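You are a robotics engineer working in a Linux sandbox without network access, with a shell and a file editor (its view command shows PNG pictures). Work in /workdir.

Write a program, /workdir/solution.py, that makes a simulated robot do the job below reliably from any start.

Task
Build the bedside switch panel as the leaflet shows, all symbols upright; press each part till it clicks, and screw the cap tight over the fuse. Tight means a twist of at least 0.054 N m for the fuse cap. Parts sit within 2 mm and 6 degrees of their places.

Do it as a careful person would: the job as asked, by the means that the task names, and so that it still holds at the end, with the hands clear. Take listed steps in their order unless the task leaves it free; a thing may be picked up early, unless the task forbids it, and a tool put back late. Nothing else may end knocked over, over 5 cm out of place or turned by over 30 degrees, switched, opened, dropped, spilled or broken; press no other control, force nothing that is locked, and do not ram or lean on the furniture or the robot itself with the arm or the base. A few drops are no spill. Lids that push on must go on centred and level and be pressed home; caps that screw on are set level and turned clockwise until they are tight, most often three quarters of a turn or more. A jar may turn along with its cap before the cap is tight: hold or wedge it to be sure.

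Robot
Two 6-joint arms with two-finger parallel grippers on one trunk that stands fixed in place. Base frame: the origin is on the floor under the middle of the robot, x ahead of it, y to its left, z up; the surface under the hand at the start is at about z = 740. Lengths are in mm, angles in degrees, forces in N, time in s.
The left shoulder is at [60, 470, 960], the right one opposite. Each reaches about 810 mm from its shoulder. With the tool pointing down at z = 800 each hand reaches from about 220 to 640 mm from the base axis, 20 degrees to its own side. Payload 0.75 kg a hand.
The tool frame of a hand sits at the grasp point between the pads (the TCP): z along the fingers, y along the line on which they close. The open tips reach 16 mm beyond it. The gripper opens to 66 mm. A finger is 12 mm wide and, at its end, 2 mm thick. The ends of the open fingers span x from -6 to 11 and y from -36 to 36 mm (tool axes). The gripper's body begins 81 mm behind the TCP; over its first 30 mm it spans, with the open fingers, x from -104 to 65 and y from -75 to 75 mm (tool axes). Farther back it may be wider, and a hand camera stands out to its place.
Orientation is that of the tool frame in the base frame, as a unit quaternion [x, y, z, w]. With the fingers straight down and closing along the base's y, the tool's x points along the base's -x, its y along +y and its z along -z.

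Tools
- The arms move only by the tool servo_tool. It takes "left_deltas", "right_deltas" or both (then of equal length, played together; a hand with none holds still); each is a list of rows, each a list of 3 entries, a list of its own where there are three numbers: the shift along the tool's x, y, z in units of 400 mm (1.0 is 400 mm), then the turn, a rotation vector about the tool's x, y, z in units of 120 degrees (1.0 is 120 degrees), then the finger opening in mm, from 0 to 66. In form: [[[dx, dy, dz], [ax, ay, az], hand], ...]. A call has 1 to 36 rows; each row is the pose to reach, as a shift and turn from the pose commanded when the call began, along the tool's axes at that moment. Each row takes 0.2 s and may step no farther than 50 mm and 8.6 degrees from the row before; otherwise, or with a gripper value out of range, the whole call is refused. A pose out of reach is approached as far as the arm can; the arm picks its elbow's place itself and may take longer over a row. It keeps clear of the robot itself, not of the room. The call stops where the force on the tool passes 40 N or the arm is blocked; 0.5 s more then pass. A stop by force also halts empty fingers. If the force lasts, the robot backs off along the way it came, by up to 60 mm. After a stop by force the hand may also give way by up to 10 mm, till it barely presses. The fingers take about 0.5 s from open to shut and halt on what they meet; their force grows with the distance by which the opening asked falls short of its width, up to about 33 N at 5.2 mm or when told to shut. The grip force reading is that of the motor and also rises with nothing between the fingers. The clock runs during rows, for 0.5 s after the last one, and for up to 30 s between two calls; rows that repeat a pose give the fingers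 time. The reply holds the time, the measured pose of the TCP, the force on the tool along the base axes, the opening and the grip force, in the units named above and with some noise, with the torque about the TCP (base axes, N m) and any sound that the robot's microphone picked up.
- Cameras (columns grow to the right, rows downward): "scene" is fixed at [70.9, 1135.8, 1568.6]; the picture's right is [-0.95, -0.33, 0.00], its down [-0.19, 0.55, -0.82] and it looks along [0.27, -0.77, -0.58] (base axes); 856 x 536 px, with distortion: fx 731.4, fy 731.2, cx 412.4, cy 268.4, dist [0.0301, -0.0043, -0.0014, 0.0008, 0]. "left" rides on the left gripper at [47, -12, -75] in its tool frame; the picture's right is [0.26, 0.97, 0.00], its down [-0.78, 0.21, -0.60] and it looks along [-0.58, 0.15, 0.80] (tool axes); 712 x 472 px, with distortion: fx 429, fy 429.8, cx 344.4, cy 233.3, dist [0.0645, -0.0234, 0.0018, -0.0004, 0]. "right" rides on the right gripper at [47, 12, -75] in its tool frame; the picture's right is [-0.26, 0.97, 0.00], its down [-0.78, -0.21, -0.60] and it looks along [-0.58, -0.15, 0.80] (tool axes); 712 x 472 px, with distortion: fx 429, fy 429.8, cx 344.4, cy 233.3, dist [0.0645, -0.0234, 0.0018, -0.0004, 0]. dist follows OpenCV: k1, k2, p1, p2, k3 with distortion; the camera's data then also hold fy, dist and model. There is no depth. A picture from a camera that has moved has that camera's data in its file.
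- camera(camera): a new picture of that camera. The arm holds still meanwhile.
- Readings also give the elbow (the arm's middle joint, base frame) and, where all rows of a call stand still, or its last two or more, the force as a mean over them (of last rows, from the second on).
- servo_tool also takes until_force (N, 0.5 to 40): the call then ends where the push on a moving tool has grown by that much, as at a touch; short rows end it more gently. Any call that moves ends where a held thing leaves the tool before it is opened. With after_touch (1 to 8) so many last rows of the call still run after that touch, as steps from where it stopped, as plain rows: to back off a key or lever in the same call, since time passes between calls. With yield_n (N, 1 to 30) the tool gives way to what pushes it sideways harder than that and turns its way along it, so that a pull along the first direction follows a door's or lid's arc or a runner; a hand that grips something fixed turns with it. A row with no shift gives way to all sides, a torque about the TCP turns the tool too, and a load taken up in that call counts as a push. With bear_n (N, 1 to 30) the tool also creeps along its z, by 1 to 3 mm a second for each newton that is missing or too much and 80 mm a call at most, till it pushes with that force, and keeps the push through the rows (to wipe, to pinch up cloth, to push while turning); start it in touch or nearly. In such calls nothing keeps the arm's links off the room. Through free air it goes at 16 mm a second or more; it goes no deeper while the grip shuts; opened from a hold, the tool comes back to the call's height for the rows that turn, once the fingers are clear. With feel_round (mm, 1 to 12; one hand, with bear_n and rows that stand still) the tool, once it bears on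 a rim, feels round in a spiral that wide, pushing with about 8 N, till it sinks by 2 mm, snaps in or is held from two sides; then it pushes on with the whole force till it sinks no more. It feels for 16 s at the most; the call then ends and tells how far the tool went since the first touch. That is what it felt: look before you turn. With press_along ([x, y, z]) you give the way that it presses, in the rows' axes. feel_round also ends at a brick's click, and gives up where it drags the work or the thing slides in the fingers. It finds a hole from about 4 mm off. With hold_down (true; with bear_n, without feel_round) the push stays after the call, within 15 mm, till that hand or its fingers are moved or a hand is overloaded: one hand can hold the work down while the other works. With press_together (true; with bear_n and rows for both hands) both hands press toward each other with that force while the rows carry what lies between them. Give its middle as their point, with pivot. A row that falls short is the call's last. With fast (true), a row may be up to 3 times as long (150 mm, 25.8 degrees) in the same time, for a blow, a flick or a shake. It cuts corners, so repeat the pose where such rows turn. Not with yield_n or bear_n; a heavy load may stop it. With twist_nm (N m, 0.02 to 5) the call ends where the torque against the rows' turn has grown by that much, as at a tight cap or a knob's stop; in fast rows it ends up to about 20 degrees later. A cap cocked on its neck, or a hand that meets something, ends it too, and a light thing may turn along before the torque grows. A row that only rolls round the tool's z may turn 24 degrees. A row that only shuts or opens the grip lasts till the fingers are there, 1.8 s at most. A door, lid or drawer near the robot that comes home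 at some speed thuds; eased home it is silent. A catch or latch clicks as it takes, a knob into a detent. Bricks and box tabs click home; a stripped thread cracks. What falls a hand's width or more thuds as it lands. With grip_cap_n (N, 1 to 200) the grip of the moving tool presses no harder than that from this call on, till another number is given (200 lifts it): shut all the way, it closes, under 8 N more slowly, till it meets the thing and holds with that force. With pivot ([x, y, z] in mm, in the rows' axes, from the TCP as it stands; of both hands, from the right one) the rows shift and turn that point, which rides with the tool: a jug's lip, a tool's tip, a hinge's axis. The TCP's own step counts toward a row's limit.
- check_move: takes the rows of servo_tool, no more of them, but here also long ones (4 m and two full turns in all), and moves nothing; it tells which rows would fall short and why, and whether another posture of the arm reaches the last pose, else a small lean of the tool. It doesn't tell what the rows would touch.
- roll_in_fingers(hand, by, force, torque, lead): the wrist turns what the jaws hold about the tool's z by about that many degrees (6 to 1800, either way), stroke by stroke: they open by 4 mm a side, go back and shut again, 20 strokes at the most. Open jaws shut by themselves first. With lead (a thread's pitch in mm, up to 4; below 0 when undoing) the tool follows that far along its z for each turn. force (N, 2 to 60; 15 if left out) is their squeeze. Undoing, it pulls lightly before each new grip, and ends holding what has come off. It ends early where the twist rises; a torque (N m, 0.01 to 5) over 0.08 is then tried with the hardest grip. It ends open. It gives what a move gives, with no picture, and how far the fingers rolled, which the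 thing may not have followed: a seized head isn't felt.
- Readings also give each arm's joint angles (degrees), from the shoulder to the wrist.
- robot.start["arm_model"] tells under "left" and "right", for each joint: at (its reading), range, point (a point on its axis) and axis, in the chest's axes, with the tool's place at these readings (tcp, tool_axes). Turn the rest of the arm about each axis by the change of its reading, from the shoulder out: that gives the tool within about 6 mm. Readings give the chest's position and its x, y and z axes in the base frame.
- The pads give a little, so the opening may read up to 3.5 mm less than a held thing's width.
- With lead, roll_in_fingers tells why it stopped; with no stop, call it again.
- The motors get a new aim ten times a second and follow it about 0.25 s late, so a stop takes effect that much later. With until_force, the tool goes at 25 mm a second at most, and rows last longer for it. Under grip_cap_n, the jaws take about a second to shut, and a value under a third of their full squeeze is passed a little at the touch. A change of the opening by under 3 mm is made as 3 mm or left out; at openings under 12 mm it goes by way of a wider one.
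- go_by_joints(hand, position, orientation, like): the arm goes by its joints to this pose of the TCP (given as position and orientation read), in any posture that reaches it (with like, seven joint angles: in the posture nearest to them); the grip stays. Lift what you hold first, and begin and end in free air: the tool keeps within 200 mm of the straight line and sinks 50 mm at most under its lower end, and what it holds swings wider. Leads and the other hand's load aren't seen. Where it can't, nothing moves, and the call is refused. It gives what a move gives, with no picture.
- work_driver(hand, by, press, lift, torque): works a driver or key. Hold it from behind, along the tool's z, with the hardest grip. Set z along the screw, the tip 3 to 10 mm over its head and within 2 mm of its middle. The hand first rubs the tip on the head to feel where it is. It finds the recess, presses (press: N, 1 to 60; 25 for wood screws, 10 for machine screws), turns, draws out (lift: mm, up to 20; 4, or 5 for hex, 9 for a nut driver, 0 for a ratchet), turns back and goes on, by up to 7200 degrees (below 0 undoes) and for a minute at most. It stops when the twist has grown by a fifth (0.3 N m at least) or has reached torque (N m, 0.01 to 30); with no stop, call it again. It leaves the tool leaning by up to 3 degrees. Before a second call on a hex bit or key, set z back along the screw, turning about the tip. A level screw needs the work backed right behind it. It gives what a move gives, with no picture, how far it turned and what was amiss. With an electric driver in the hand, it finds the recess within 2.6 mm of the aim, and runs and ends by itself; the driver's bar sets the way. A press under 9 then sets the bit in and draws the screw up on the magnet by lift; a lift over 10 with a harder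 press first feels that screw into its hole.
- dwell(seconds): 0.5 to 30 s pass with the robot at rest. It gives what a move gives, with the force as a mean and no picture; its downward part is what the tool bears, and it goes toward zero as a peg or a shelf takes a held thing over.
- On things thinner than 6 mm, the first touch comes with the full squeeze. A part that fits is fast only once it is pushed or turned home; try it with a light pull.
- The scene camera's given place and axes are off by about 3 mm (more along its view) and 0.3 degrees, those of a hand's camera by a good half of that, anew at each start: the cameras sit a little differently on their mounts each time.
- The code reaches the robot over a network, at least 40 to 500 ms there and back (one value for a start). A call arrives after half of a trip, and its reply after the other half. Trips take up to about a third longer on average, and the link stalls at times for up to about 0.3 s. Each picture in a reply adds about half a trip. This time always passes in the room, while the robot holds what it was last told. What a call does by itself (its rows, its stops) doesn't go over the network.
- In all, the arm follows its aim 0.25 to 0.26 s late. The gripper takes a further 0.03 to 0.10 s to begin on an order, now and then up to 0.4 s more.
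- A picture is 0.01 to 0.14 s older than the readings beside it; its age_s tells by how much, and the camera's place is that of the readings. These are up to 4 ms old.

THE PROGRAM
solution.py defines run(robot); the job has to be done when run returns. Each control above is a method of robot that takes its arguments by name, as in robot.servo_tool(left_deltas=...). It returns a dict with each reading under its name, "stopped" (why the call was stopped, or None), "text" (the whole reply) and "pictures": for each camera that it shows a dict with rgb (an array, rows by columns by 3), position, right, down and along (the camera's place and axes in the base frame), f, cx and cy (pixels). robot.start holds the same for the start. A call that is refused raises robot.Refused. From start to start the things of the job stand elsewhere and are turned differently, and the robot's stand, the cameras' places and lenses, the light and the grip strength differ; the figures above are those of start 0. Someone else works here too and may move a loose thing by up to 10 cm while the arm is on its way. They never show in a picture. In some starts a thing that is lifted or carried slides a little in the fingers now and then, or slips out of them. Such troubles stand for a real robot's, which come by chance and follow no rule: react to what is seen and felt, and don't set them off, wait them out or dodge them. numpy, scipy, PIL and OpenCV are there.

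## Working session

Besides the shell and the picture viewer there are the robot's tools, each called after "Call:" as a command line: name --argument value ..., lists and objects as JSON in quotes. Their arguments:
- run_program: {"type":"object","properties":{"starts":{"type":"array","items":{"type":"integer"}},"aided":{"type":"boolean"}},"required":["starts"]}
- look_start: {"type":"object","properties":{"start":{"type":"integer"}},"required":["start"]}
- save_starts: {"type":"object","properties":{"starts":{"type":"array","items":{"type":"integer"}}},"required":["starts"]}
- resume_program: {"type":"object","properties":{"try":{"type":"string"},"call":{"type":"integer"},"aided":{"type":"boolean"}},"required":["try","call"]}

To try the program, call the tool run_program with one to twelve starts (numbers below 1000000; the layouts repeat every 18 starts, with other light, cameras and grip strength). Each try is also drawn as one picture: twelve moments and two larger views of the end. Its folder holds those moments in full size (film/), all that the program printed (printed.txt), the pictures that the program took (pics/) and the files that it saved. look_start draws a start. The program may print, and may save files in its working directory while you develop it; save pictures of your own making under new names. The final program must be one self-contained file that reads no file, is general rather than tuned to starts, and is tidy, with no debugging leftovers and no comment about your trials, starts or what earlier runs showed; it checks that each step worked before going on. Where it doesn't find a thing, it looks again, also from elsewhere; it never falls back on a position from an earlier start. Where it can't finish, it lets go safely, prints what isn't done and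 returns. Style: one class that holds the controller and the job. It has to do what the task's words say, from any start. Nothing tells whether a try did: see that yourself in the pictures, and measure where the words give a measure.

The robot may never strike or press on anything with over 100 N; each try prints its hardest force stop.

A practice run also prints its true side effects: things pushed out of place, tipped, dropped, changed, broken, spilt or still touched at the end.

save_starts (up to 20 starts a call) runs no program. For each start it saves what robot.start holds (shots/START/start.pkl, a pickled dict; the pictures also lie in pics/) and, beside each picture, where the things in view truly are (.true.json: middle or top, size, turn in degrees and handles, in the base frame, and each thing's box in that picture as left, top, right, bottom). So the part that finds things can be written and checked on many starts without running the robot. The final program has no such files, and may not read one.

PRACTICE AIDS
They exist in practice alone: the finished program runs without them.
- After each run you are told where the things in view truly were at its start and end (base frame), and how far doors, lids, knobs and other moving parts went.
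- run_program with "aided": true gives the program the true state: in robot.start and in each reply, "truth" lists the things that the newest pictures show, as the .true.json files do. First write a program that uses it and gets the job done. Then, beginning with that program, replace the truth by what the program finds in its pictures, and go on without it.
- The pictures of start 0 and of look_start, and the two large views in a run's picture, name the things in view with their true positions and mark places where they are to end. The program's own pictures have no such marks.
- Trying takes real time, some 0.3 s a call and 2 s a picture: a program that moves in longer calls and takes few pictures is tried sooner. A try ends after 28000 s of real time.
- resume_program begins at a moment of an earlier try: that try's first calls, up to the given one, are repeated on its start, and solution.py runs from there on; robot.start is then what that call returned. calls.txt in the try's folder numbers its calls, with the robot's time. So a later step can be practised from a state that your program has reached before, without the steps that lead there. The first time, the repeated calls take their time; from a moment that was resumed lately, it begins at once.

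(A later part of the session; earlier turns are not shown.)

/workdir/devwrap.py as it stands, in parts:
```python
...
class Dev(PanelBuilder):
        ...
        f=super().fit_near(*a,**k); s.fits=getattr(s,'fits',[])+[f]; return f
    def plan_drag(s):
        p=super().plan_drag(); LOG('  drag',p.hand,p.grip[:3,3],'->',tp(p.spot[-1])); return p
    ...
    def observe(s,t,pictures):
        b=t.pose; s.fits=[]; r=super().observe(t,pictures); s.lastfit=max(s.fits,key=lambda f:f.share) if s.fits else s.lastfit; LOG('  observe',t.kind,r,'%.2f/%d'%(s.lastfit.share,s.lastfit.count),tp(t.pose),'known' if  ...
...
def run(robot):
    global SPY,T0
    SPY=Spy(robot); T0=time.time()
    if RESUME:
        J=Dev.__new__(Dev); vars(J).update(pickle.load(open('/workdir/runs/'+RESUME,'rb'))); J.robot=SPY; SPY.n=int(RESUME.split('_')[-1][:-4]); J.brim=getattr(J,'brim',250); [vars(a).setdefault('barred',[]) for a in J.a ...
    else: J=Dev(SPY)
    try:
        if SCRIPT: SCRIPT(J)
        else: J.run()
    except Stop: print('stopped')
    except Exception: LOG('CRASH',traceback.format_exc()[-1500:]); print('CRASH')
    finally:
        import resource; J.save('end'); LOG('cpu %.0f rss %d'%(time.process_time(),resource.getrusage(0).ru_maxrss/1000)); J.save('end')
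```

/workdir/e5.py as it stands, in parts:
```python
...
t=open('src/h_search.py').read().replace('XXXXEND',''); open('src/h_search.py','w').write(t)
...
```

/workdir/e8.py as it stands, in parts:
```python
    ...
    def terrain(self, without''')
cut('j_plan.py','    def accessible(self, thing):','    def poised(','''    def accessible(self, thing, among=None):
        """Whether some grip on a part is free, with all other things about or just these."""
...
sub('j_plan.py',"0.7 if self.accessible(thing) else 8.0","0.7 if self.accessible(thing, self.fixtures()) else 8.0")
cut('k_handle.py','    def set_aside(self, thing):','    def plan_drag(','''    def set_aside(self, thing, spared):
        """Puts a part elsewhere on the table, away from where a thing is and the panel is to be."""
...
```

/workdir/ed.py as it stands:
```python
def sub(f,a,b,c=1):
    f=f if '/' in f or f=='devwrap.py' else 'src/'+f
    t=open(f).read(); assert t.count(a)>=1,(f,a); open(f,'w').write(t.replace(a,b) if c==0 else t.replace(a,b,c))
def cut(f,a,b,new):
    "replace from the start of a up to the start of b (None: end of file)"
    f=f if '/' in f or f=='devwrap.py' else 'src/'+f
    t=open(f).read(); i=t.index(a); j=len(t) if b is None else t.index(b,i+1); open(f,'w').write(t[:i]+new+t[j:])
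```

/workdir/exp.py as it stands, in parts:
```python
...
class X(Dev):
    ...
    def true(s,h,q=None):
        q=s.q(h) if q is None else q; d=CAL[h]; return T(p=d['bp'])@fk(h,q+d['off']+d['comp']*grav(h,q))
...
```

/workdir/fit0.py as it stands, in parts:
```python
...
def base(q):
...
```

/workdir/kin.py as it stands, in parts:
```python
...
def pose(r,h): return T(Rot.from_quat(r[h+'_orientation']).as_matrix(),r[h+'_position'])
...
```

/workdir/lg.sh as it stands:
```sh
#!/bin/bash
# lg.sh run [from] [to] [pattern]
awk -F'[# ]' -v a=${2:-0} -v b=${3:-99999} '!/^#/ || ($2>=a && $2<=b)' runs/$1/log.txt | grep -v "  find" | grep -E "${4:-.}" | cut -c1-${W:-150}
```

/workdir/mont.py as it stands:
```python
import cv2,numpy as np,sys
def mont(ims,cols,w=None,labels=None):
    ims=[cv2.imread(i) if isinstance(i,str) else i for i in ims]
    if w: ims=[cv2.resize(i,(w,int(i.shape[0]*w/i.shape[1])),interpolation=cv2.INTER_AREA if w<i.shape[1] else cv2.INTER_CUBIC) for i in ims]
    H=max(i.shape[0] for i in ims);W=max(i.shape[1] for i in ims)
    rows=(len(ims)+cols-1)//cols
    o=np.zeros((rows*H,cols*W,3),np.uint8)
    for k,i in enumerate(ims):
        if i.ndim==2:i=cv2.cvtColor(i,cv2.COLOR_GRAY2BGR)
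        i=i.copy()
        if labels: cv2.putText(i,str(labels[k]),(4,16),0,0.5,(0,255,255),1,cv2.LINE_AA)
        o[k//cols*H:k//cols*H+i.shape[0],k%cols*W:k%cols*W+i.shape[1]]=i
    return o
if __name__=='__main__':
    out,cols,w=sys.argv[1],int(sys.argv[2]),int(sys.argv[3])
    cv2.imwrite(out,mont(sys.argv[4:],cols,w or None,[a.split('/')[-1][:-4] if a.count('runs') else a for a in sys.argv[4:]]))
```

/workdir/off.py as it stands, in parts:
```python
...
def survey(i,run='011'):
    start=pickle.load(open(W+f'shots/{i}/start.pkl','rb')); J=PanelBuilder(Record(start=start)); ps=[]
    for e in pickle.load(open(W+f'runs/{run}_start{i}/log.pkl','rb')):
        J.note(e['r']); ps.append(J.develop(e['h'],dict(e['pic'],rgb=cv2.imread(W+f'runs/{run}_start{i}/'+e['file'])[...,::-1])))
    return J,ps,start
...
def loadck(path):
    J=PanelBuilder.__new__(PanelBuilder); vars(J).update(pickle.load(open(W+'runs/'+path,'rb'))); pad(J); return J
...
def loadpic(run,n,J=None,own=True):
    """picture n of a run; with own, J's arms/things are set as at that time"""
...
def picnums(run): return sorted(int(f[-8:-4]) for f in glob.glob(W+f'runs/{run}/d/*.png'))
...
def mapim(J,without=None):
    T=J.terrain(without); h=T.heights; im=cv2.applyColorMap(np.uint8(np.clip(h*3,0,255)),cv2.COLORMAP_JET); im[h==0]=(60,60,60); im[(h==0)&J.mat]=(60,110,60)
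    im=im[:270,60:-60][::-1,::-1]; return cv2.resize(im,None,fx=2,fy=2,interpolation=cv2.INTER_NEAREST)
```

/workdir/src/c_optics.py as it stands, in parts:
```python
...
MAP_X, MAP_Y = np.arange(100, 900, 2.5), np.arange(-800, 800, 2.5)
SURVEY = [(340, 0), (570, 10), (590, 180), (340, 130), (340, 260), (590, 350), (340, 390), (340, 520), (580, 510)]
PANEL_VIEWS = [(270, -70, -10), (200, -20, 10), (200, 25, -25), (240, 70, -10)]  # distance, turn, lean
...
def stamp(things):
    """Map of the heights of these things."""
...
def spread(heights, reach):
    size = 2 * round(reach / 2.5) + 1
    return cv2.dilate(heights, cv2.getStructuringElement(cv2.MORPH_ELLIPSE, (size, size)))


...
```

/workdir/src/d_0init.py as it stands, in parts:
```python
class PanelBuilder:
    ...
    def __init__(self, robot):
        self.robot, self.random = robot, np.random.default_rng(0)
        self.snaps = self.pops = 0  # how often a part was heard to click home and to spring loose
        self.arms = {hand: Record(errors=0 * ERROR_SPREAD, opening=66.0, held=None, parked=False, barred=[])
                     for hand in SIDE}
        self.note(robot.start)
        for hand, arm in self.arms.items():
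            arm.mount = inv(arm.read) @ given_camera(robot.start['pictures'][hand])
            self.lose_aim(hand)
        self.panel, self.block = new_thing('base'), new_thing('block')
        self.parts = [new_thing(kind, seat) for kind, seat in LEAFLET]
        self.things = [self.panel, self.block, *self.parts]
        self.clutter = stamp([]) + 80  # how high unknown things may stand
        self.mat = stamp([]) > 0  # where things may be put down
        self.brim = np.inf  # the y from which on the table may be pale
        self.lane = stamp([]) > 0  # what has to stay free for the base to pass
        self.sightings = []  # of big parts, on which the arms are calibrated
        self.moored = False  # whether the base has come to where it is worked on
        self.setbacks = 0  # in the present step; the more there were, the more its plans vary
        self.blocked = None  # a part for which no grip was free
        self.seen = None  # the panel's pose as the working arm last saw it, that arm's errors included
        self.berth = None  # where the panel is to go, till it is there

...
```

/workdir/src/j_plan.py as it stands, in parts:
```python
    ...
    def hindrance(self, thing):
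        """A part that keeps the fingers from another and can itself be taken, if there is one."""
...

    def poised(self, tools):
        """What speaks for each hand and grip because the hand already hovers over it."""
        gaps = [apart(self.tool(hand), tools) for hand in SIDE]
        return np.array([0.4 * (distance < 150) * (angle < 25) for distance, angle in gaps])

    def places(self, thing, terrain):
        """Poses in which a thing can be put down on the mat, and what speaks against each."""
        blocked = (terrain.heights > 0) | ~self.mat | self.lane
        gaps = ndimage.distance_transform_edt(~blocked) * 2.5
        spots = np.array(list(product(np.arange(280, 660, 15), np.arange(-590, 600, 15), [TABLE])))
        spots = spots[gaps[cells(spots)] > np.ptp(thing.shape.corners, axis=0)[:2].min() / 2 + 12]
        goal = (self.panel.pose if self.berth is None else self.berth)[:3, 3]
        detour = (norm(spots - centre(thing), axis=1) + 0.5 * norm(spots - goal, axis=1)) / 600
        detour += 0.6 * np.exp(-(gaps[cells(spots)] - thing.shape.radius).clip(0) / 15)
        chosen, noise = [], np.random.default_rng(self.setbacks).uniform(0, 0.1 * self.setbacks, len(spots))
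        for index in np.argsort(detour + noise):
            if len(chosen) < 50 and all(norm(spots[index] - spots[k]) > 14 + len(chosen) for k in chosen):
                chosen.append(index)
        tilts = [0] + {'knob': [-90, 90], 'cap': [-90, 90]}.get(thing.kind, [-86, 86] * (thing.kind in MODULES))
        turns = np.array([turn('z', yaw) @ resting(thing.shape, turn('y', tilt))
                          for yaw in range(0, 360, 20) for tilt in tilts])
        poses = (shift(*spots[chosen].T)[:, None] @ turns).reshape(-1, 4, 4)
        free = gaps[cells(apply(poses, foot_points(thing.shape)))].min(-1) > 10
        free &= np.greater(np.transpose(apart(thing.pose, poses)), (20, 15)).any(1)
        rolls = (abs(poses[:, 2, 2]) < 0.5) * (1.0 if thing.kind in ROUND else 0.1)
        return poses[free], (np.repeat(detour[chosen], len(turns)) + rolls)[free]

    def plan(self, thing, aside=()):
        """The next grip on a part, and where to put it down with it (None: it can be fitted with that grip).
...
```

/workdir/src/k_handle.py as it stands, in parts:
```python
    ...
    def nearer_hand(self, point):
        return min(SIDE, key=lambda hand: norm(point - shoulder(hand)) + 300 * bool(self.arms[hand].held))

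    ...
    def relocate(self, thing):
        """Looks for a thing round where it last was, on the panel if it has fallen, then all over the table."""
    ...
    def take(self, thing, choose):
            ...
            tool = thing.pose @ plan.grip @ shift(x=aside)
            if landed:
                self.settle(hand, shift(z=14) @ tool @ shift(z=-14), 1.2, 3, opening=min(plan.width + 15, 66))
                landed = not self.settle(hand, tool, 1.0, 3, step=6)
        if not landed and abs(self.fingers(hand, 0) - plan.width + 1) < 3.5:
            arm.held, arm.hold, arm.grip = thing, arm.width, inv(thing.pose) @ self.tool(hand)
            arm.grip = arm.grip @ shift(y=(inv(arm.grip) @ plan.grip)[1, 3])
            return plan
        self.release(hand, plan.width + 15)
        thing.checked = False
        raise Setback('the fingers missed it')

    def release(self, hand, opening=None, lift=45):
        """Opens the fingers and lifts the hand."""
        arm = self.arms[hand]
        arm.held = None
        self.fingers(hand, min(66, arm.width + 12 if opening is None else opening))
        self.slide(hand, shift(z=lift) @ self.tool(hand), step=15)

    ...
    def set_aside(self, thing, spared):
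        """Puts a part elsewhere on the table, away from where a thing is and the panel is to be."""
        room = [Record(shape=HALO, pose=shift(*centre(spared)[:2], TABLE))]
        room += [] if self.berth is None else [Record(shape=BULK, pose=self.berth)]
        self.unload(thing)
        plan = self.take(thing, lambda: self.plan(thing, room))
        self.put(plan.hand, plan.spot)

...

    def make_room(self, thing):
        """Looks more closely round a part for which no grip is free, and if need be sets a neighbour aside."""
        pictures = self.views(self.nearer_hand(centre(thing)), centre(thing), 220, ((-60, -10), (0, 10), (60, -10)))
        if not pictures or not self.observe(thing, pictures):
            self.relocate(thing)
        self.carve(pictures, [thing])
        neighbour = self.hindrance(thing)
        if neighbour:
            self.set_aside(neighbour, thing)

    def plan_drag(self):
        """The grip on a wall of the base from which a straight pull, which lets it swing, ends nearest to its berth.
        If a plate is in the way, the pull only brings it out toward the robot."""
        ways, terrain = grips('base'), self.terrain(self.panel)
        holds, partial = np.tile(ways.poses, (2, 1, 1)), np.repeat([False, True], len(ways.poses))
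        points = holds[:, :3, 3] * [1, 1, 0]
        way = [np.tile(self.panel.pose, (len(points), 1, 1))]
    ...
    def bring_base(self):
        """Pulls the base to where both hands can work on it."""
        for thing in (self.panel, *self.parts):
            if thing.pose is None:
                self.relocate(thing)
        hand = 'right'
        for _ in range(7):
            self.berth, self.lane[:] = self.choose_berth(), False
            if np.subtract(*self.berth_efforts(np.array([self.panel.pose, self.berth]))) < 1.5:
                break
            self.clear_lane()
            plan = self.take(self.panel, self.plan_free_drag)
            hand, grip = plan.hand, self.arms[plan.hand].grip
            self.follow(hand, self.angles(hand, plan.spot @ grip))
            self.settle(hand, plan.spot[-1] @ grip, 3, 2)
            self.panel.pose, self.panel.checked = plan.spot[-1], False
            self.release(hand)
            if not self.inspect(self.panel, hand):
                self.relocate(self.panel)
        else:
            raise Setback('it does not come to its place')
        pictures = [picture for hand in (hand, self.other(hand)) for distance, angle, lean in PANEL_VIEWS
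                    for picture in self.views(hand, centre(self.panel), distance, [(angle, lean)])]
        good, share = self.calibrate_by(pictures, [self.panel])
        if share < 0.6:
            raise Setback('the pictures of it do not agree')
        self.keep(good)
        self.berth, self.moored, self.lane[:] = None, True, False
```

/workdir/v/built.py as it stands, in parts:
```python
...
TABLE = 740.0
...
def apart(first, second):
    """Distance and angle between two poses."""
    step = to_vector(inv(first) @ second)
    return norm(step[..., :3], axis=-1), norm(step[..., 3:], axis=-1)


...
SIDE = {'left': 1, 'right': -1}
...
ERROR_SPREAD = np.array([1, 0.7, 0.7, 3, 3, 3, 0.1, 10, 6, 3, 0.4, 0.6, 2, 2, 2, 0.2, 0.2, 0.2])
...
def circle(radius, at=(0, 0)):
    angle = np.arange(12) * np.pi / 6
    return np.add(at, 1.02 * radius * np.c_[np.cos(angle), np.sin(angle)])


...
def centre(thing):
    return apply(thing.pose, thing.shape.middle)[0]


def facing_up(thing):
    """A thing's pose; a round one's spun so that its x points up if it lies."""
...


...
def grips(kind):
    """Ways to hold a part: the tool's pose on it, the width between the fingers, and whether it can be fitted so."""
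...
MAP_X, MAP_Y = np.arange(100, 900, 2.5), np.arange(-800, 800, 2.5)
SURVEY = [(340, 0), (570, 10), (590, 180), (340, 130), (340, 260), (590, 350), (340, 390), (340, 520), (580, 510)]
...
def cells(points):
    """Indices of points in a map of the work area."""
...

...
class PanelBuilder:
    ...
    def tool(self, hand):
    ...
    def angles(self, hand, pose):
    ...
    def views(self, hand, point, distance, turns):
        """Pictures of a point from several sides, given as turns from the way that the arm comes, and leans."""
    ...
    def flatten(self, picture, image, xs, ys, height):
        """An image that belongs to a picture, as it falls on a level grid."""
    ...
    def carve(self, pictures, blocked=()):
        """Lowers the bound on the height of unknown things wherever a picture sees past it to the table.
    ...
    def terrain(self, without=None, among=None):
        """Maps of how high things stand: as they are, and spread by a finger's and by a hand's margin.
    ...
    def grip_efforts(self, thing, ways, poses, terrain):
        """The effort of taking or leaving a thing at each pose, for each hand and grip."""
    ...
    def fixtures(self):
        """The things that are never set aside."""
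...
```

View /workdir/v/map.png

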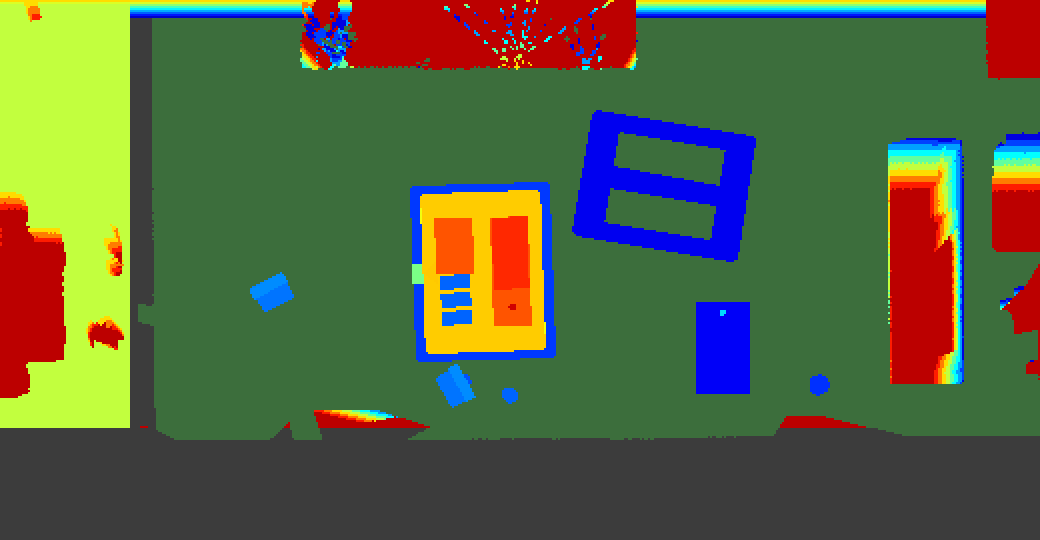

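```bash
cd /workdir; cat > an36.py <<'E'
from off import *
import sys
ims=[]
for ck,kind in (('071_start29/ck_231.pkl','light'),('071_start32/ck_261.pkl','light'),('071_start34/ck_240.pkl','light'),('071_start35/ck_329.pkl','light'),('071_start35/ck_572.pkl','charger')):
    J=loadck(ck); t=[p for p in J.parts if p.kind==kind and not p.fitted][0]
    ways=grips(t.kind); print(ck,centre(t).round())
    for name,among in (('all',None),('fixtures',[x for x in J.fixtures() if x is not t]),('none',[])):
        e=J.grip_efforts(t,ways,facing_up(t)[None],J.terrain(t,among))[:,0]; print('  ',name,[(int(s),int(k)) for s,k in zip(*np.nonzero(np.isfinite(e)))])
    im=mapim(J); c=centre(t); cv2.circle(im,(int((800-150-c[1])/2.5*2),int((100+675-c[0])/2.5*2)),26,(255,255,255),1); ims.append(cv2.resize(im[:480],None,fx=.6,fy=.6))
    J.clutter[:]=0; e=J.grip_efforts(t,ways,facing_up(t)[None],J.terrain(t))[:,0]; print('   no clutter',[(int(s),int(k)) for s,k in zip(*np.nonzero(np.isfinite(e)))])
ims.append(0*ims[0]); cv2.imwrite('v/map.png',np.vstack([np.hstack(ims[i:i+2]) for i in (0,2,4)]))
E
python3 an36.py; W=170 ./lg.sh 071_start35 256 345 | grep -v slide | head -50
```

```text
071_start29/ck_231.pkl [ 284. -162.  751.]
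   all []
   fixtures []
   none []
   no clutter [(1, 18), (1, 20), (1, 22), (1, 24), (1, 26), (1, 28), (1, 30), (1, 32)]
071_start32/ck_261.pkl [ 451. -383.  751.]
   all []
   fixtures [(1, 18), (1, 22), (1, 26), (1, 28)]
   none [(1, 18), (1, 22), (1, 26), (1, 28)]
   no clutter []
071_start34/ck_240.pkl [286. 310. 751.]
   all []
   fixtures []
   none []
   no clutter [(0, 28), (0, 32)]
071_start35/ck_329.pkl [685.  14. 757.]
   all []
   fixtures []
   none []
   no clutter []
071_start35/ck_572.pkl [ 319. -267.  751.]
   all []
   fixtures []
   none []
   no clutter [(1, 16), (1, 18), (1, 20), (1, 22), (1, 24), (1, 26), (1, 28), (1, 30), (1, 32)]
#256    press_on [0.0 0.0 57.9] gap -0.7 1 0
#256 ==== light real 623 sim 508
#256   plan light left lean 0 q [-6.0 24.0 122.0 3.0 36.0 -107.0] -> [558.7 325.0 9.5] y60.0 t86.0 1.2s
#258   observe light True 0.73/132 [404.4 522.8 9.5] y79.8 t86.0  moved 0.9 0.2 | true light d=[1.4 4.8 -0.3] y79 t86 z739.0
#266   hold light w 43.8 0.74/110 [0.2 0.2 -0.3 -0.6 0.9 -0.8] | true light d=[2.9 5.8 0.2] y53 t86 z759.0
#270 ==== take light real 642 sim 530
#270   plan light left lean 40 q [34.0 51.0 77.0 -43.0 66.0 -62.0] -> [535.0 340.0 0.0] y120.0 t0.0 1.5s
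#272   observe light True 0.82/153 [557.0 325.5 9.5] y60.4 t86.0 known moved 0.8 0.4 | true light d=[2.4 5.5 -0.3] y60 t86 z739.0
#276 !! SETBACK <run_path>.Setback: the fingers missed it
#276 ==== take light real 651 sim 540
#276   plan light left lean 40 q [34.0 52.0 76.0 -42.0 66.0 -62.0] -> [550.0 310.0 0.0] y100.0 t0.0 1.3s
#278   observe light True 0.81/153 [557.0 325.5 9.5] y60.3 t86.0 known moved 0.1 0.1 | true light d=[2.4 5.5 -0.3] y60 t86 z739.0
#283 !! SETBACK <run_path>.Setback: the fingers missed it
#283 ==== take light real 661 sim 550
#283   plan light left lean 40 q [34.0 51.0 77.0 -42.0 66.0 -62.0] -> [535.0 340.0 0.0] y120.0 t0.0 1.3s
#285   observe light True 0.82/153 [556.9 325.3 9.5] y60.3 t86.0 known moved 0.3 0.0 | true light d=[2.4 5.3 -0.3] y60 t86 z739.0
#290 !! SETBACK <run_path>.Setback: the fingers missed it
#290 ==== take light real 670 sim 560
#290   plan light left lean 45 q [35.0 53.0 76.0 -47.0 69.0 122.0] -> [550.0 325.0 0.0] y-140.0 t0.0 1.3s
#292   observe light True 0.80/166 [557.1 325.1 9.5] y59.9 t86.0 known moved 0.3 0.4 | true light d=[2.4 5.1 -0.3] y60 t86 z739.0
#300   hold light w 43.8 0.80/135 [0.9 -0.2 0.6 1.2 -0.8 1.0] | true light d=[3.0 4.6 0.2] y-140 t0 z761.0
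#304 ==== take light real 691 sim 588
#304   plan light left lean 0 q [16.0 45.0 74.0 3.0 62.0 55.0] -> None 0.0s
#306   observe light True 0.91/165 [551.4 325.0 0.0] y-140.3 t0.0 known moved 1.0 0.3 | true light d=[2.4 5.0 -0.6] y-141 t0 z740.0
#312 ==== insert light real 698 sim 601
#314   hold light w 43.8 0.64/136 [-0.2 0.5 0.7 1.6 0.1 0.9] | true light d=[4.5 4.1 0.5] y-94 t1 z821.0
#314   aim 0.74/213 panel moved [0.5 -0.0 0.3 -0.1 -0.1 0.1]
#326     heard: snap
#329 ==== light real 722 sim 623
#329 !! SETBACK <run_path>.Setback: there is no way to take it
#335   observe light True 0.38/423 [681.0 25.4 -0.0] y2.4 t0.0  moved 11.8 0.6 | true cover d=[102.0 117.4 12.3] y-95 t0 z740.0
#335   hindrance of light None
#335 ==== take light real 732 sim 632
#335 !! SETBACK <run_path>.Setback: there is no way to take it
#341   observe light False 0.39/444 [681.0 25.4 -0.0] y2.4 t0.0  moved 0.0 0.0 | true cover d=[102.0 117.4 12.3] y-95 t0 z740.0
```

View /workdir/v/map.png

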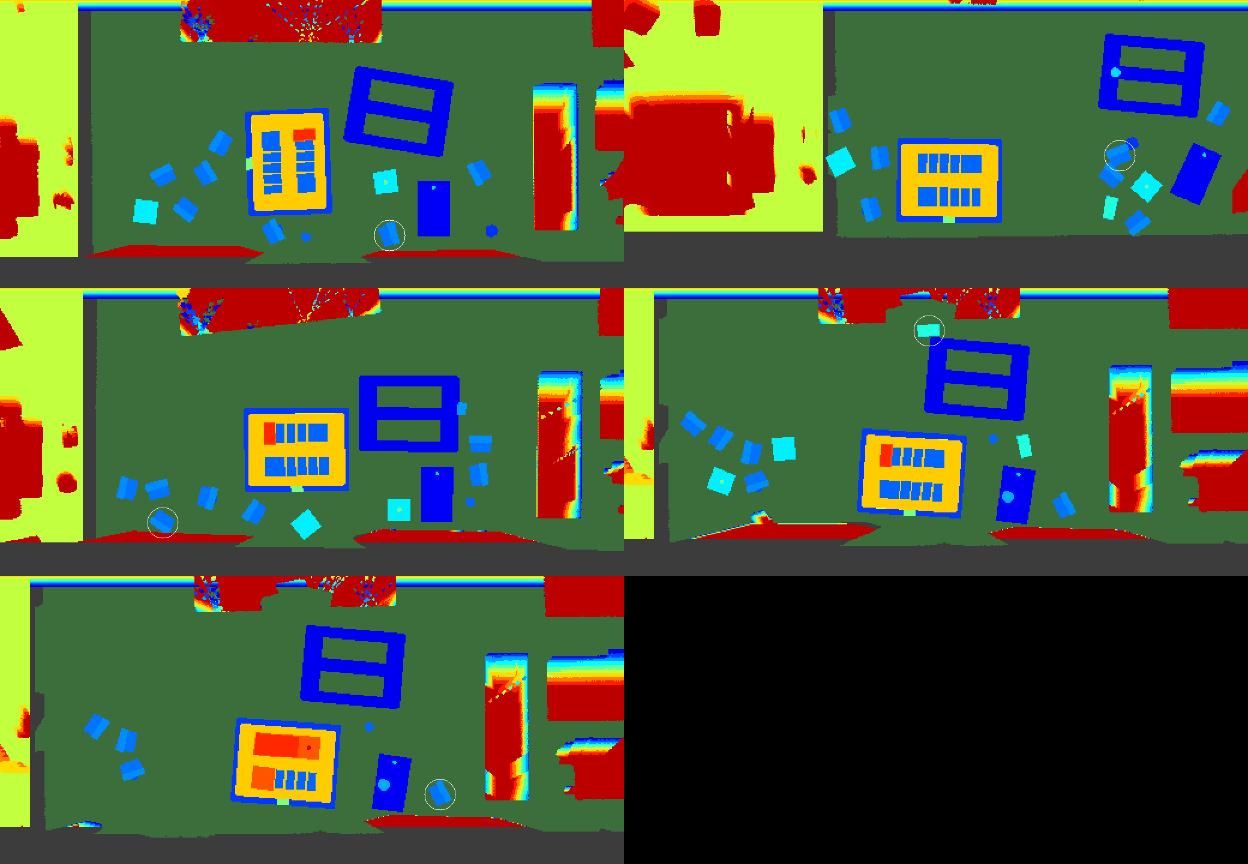

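```bash
cd /workdir; sed -n '272,292p' runs/071_start35/calls.txt | cut -c1-220; W=200 ./lg.sh 071_start35 270 292; W=170 ./lg.sh 071_start32 65 150 | head -40;  W=170 ./lg.sh 071_start32 534 565
```

```text
272 533.8 s camera
273 535.4 s servo_tool
274 537.2 s servo_tool
275 538.5 s servo_tool
276 540.0 s servo_tool
277 542.5 s servo_tool
278 542.7 s camera
279 544.6 s servo_tool
280 545.5 s servo_tool
281 547.2 s servo_tool
282 548.5 s servo_tool
283 550.1 s servo_tool
284 552.5 s servo_tool
285 552.8 s camera
286 554.6 s servo_tool
287 555.5 s servo_tool
288 557.2 s servo_tool
289 558.6 s servo_tool
290 560.0 s servo_tool
291 567.5 s servo_tool
292 567.7 s camera
#270 ==== take light real 642 sim 530
#270   plan light left lean 40 q [34.0 51.0 77.0 -43.0 66.0 -62.0] -> [535.0 340.0 0.0] y120.0 t0.0 1.5s
#272   observe light True 0.82/153 [557.0 325.5 9.5] y60.4 t86.0 known moved 0.8 0.4 | true light d=[2.4 5.5 -0.3] y60 t86 z739.0
#276 !! SETBACK <run_path>.Setback: the fingers missed it
#276 ==== take light real 651 sim 540
#276   plan light left lean 40 q [34.0 52.0 76.0 -42.0 66.0 -62.0] -> [550.0 310.0 0.0] y100.0 t0.0 1.3s
#278   observe light True 0.81/153 [557.0 325.5 9.5] y60.3 t86.0 known moved 0.1 0.1 | true light d=[2.4 5.5 -0.3] y60 t86 z739.0
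#283 !! SETBACK <run_path>.Setback: the fingers missed it
#283 ==== take light real 661 sim 550
#283   plan light left lean 40 q [34.0 51.0 77.0 -42.0 66.0 -62.0] -> [535.0 340.0 0.0] y120.0 t0.0 1.3s
#285   observe light True 0.82/153 [556.9 325.3 9.5] y60.3 t86.0 known moved 0.3 0.0 | true light d=[2.4 5.3 -0.3] y60 t86 z739.0
#290 !! SETBACK <run_path>.Setback: the fingers missed it
#290 ==== take light real 670 sim 560
#290   plan light left lean 45 q [35.0 53.0 76.0 -47.0 69.0 122.0] -> [550.0 325.0 0.0] y-140.0 t0.0 1.3s
#292   observe light True 0.80/166 [557.1 325.1 9.5] y59.9 t86.0 known moved 0.3 0.4 | true light d=[2.4 5.1 -0.3] y60 t86 z739.0
#65   observe cap True 0.65/155 [622.9 -375.2 10.0] y-2.5 t0.0 known moved 0.1 1.0 | true cap d=[1.9 3.8 0.5] y-176 t0 z750.0
#65 ==== base real 285 sim 142
#65 berth [395.0 -45.0 0.0] y-96.3 t0.0
#65   drag right [21.1 -72.0 53.2] -> [395.9 -208.1 0.0] y-101.9 t0.0
#65   plan knob right lean 0 q [19.0 34.0 102.0 -3.0 43.0 -13.0] -> [475.0 -395.0 0.0] y-120.0 t0.0 7.7s
#67   observe knob True 0.60/92 [471.7 -338.6 -0.0] y-72.0 t0.0 known moved 0.4 10.4 | true knob d=[0.7 3.4 0.5] y63 t0 z740.0
#67   plan knob right lean 0 q [19.0 34.0 102.0 -3.0 43.0 -9.0] -> [475.0 -395.0 0.0] y80.0 t0.0 4.1s
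#73 !! SETBACK <run_path>.Setback: the fingers missed it
#73 berth [395.0 -45.0 0.0] y-96.3 t0.0
#73   drag right [21.1 -72.0 53.2] -> [395.9 -208.1 0.0] y-101.9 t0.0
#73 ==== take knob real 325 sim 172
#73   plan knob right lean 0 q [19.0 34.0 102.0 -3.0 43.0 -9.0] -> [490.0 -395.0 0.0] y-80.0 t0.0 4.2s
#75   observe knob False 0.13/89 [471.7 -338.6 -0.0] y-35.3 t0.0 known moved 0.0 0.0 | true light d=[64.7 31.4 -3.5] y140 t86 z739.0
#85   observe knob True 0.77/163 [471.7 -419.5 -0.0] y-2.7 t0.0 known moved 0.2 8.0 | true knob d=[1.7 3.5 0.5] y73 t0 z740.0
#85   plan knob right lean 0 q [8.0 32.0 106.0 -3.0 41.0 -27.0] -> [475.0 -410.0 0.0] y-120.0 t0.0 4.1s
#87   observe knob True 0.63/92 [471.4 -419.7 -0.0] y-67.7 t0.0 known moved 0.4 9.3 | true knob d=[1.4 3.3 0.5] y73 t0 z740.0
#87   plan knob right lean 12 q [8.0 38.0 95.0 -4.0 58.0 -6.0] -> [475.0 -410.0 0.0] y-160.0 t0.0 3.7s
#94   hold knob w 22.4 0.64/75 [-0.4 -1.1 -2.4 -2.8 6.4 2.8] | true knob d=[1.2 0.8 -2.6] y-9 t0 z761.0
#96     slide push 0.0 miss [0.2 0.0 0.5] F [-0.5 -0.4 3.0] w 22.4
#98   drag right [26.0 -72.0 54.0] -> [396.7 -210.9 0.0] y-103.9 t0.0
#98 ==== take regulator real 383 sim 225
#98   plan regulator right lean 10 q [36.0 24.0 116.0 -13.0 46.0 -39.0] -> [385.0 -440.0 0.0] y-40.0 t0.0 0.5s
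#100   observe regulator True 0.83/118 [357.5 -293.7 -0.0] y-11.2 t0.0 known moved 0.4 0.1 | true regulator d=[0.5 2.3 -0.0] y-12 t0 z740.0
#106   hold regulator w 43.3 0.27/119 [2.3 0.2 -4.1 0.1 -3.4 0.0] | true regulator d=[1.7 3.2 0.4] y-40 t3 z756.0
#108     slide push 0.0 miss [-0.1 -0.2 -0.3] F [1.6 0.0 7.8] w 43.3
#110   drag right [26.0 -72.0 54.0] -> [396.7 -210.9 0.0] y-103.9 t0.0
#110 ==== take lamp real 401 sim 246
#110   plan lamp right lean 45 q [55.0 30.0 133.0 -119.0 34.0 155.0] -> [340.0 -365.0 0.0] y80.0 t0.0 0.4s
#112   observe lamp True 0.76/162 [406.0 -215.2 9.5] y6.5 t86.0 known moved 2.2 0.4 | true lamp d=[-1.2 1.8 -0.3] y6 t86 z739.0
#117   hold lamp w 43.9 0.60/142 [2.0 0.5 -0.9 -1.1 -0.6 -0.4] | true lamp d=[0.5 2.5 -2.1] y80 t1 z761.0
#119     slide push 0.0 miss [1.0 0.8 -0.6] F [0.3 -0.1 1.9] w 43.9
#121   drag right [26.0 -72.0 54.0] -> [396.7 -210.9 0.0] y-103.9 t0.0
#121 ==== take privacy real 422 sim 267
#121   plan privacy left lean 0 q [46.0 55.0 59.0 -1.0 66.0 -76.0] -> [448.0 98.0 9.5] y-80.0 t86.0 0.5s
#124   observe privacy True 0.63/152 [434.4 58.9 9.5] y-122.3 t86.0 known moved 0.2 0.3 | true privacy d=[-1.4 3.6 -0.3] y-123 t86 z739.0
#129   hold privacy w 43.9 0.74/116 [-0.0 0.2 -0.5 0.2 0.9 0.1] | true privacy d=[-2.0 4.1 -0.5] y-80 t86 z760.0
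#131     slide push 0.0 miss [-0.2 0.2 0.3] F [-6.2 5.0 2.0] w 43.9
#133   drag right [26.0 -72.0 54.0] -> [396.7 -210.9 0.0] y-103.9 t0.0
#133 ==== take light real 442 sim 290
#133   plan light right lean 40 q [48.0 60.0 59.0 40.0 66.0 -112.0] -> [475.0 -470.0 0.0] y-80.0 t0.0 0.4s
#534 ==== insert socket real 1096 sim 988
#536   hold socket w 43.9 0.86/79 [-1.2 -0.1 -0.9 -0.0 5.0 0.1] | true socket d=[-1.6 1.9 -1.3] y-91 t0 z819.0
#536   aim 0.74/478 panel moved [-0.1 -0.6 0.2 0.1 0.0 0.2]
#537     slide push 0.0 miss [0.2 -0.3 -0.5] F [-7.3 12.5 -0.5] w 43.9
#538     slide push 0.0 miss [-0.2 2.1 -4.9] F [3.9 -4.9 -3.0] w 43.9
#539     slide push 0.0 miss [0.8 -0.7 4.6] F [-6.9 11.6 0.3] w 43.9
#541   hold socket w 43.9 0.88/79 [0.3 0.1 -0.6 0.1 0.1 -0.1] | true socket d=[-1.2 1.6 -1.5] y-91 t5 z816.0
#541   aim 0.75/483 panel moved [-0.1 -0.1 -0.0 0.1 -0.0 0.0]
#542     slide push 0.0 miss [-0.6 -1.7 2.7] F [8.4 -15.0 -2.7] w 43.9
#543     slide push 0.0 miss [-0.9 -1.4 0.3] F [5.5 -10.1 -1.6] w 43.9
#544     slide push 0.0 miss [-0.5 0.5 -1.7] F [9.2 -15.4 -2.6] w 43.9
#545     slide push 0.0 miss [1.3 -0.7 0.9] F [-0.7 0.1 1.3] w 43.9
#546     slide push 0.0 miss [0.5 -0.1 3.9] F [-1.0 2.5 -3.2] w 43.9
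#547     slide push 0.0 miss [-0.8 0.6 -2.7] F [10.2 -17.6 -1.8] w 43.9
#548     slide push 0.0 miss [0.1 0.5 0.6] F [-5.9 11.7 6.0] w 43.9
#549     slide push 0.0 miss [0.3 -2.4 5.2] F [-2.8 2.9 10.6] w 43.9
#550     wiggle 4 miss [-0.0 -4.5 2.4] F [-1.9 3.9 9.6]
#551     slide push 2.0 miss [-0.2 -4.2 8.4] F [-6.2 6.5 10.7] w 43.9
#552     slide push 7.0 miss [-0.2 -4.1 8.2] F [4.1 -9.5 18.6] w 43.9
#553     slide push 12.0 miss [-0.1 -4.0 8.2] F [5.6 -11.3 22.9] w 43.9
#559     slide push 2.0 miss [1.9 -5.8 16.1] F [-6.4 6.2 20.1] w 0.0
#560     wiggle 4 miss [1.8 -5.7 10.9] F [-0.8 -0.4 16.6]
#561     wiggle 6 miss [1.9 -5.9 10.7] F [-0.5 -1.7 18.8]
#562     wiggle 8 miss [1.7 -7.4 10.3] F [4.5 -9.3 19.0]
#563    press_on [-45.0 -35.0 67.4] gap 15.3 6 0
#563 !! SETBACK <run_path>.Setback: it does not go down
```

```bash
cd /workdir; cat > an37.py <<'E'
from off import *
import copy
out=[]
for run,ck in (('071_start35','ck_67'),('071_start29','ck_68')):
  for extra in ([],[(280,170),(280,390)]):
    J=loadck(f'{run}/{ck}.pkl'); true={h:a.errors.copy() for h,a in J.arms.items()}
    nums=picnums(run); base={}
    for n in nums[:18]:
        _,p=loadpic(run,n,J,False); base[p.hand]=p
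    for a in J.arms.values(): a.errors=0*a.errors
    J.clutter[:]=80; [setattr(t,'pose',None) for t in J.things]
    ps=[]
    def travel(hand,pose,o=None): J.arms[hand].q=J.angles(hand,pose)
    def snap(hand): p=copy.copy(base[hand]); p.q=J.arms[hand].q; return p
    J.travel=travel; J.snap=snap
    S0=list(SURVEY); SURVEY.extend(extra)
    ps=J.survey('right')+J.survey('left'); print(len(ps),[p.q.round().astype(int).tolist() for p in ps[-2:]]); SURVEY[:]=S0
    for h,a in J.arms.items(): a.errors=true[h]
    c=np.sum([J.flatten(p,p.mask,MAP_X,MAP_Y,0) for p in ps],0)
    im=cv2.applyColorMap(np.uint8(c*45),cv2.COLORMAP_JET); im[c<.5]=0; im[cells(np.array([255.,0]))[0]]=255; out.append(im[:270,:][::-1,::-1])
cv2.imwrite('v/map.png',np.vstack([np.hstack(out[:2]),np.hstack(out[2:])]))
E
python3 an37.py
```

```text
18 [[-6, -13, 118, -1, 85, -6], [-2, 18, 82, 0, 81, -2]]
22 [[57, 6, 97, 4, 86, 26], [25, -20, 125, 4, 84, 24]]
18 [[-6, -13, 118, -1, 85, -6], [-2, 18, 82, 0, 81, -2]]
22 [[57, 6, 97, 4, 86, 26], [24, -20, 125, 4, 84, 24]]
```

View /workdir/v/map.png

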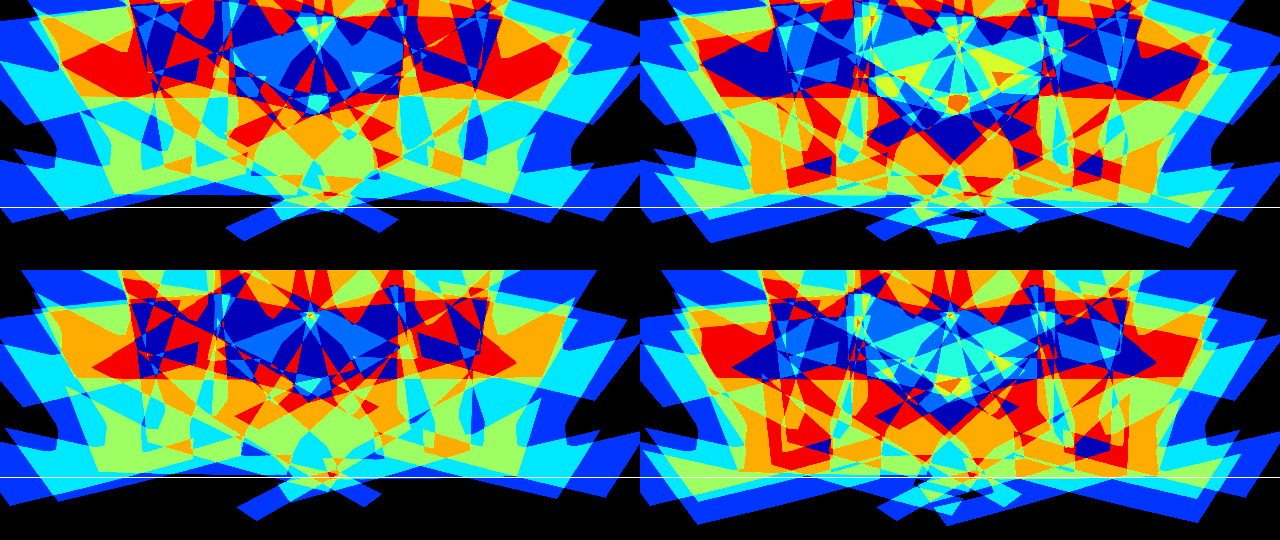

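```bash
cd /workdir; python3 - <<'E'
from ed import *
cut('c_optics.py','SURVEY = ','PANEL_VIEWS','''SURVEY = [(340, 0), (570, 10), (590, 180), (340, 130), (275, 170), (330, 260), (590, 350), (340, 390), (275, 370),
          (330, 520), (580, 510)]
''')
cut('k_handle.py','    def make_room','    def plan_drag','''    def make_room(self, thing):
        """Looks more closely at and round a part for which no grip is free, and if need be sets a neighbour aside."""
        hand = self.nearer_hand(centre(thing))
        pictures = self.views(hand, centre(thing), 220, ((-60, -10), (0, 10), (60, -10)))
        if not pictures or not self.observe(thing, pictures):
            self.relocate(thing)
        self.carve(pictures, [thing])
        for _ in range(2):
            unknown = np.argwhere((self.clutter > 8) & (spread(stamp([thing]), 90) > 0))
            for i, j in self.random.permutation(unknown)[:1]:
                self.carve(self.views(hand, np.array([MAP_X[i], MAP_Y[j], TABLE]), 260, ((0, -10),)), [thing])
        neighbour = self.hindrance(thing)
        if neighbour:
            self.set_aside(neighbour, thing)

''')
cut('j_plan.py','    def poised','    def places','''    def poised(self, tools):
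        """What speaks for each hand and grip: that the hand hovers over it already, and has not missed with it."""
        def near(pose, distance, angle):
            return np.less(np.transpose(apart(pose, tools)), (distance, angle)).all(-1)

        return np.array([0.4 * near(self.tool(hand), 150, 25) - 1.5 * sum(near(tool, 8, 8) for tool in arm.missed)
                         for hand, arm in self.arms.items()])

''')
sub('d_0init.py',"""        self.arms = {hand: Record(errors=0 * ERROR_SPREAD, opening=66.0, held=None, parked=False, barred=[])
                     for hand in SIDE}""","""        self.arms = {hand: Record(errors=0 * ERROR_SPREAD, opening=66.0, held=None, parked=False, barred=[], missed=[])
                     for hand in SIDE}""")
sub('k_handle.py',"""        self.release(hand, plan.width + 15)
        thing.checked = False
""","""        self.release(hand, plan.width + 15)
        arm.missed.append(tool)
        thing.checked = False
""")
sub('devwrap.py',"[vars(a).setdefault('barred',[]) for a in J.arms.values()]","[vars(a).setdefault(k,[]) for a in J.arms.values() for k in('barred','missed')]")
sub('/workdir/off.py',"    for a in J.arms.values():\n        if len","    for a in J.arms.values():\n        vars(a).setdefault('missed',[])\n        if len")
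E
python3 mk.py dev max=14; awk 'length>120' src/*.py | wc -l; python3 - <<'E'
exec(open('/workdir/off.py').read())
J=loadck('071_start35/ck_283.pkl'); t=J.parts[1]
p=J.plan(t); print(p.hand,t.pose@p.grip)
for k in range(3):
    J.arms[p.hand].missed.append(t.pose@p.grip); p=J.plan(t); print(p.hand,(t.pose@p.grip)[:3,2])
E
```

```text
2182 lines
0
left [[  0.38   0.87   0.32 539.97]
 [  0.67  -0.5    0.56 295.76]
 [  0.64   0.    -0.77 761.22]
 [  0.     0.     0.     1.  ]]
left [ 0.35  0.61 -0.71]
left [ 0.32  0.56 -0.77]
left [ 0.35  0.61 -0.71]
```

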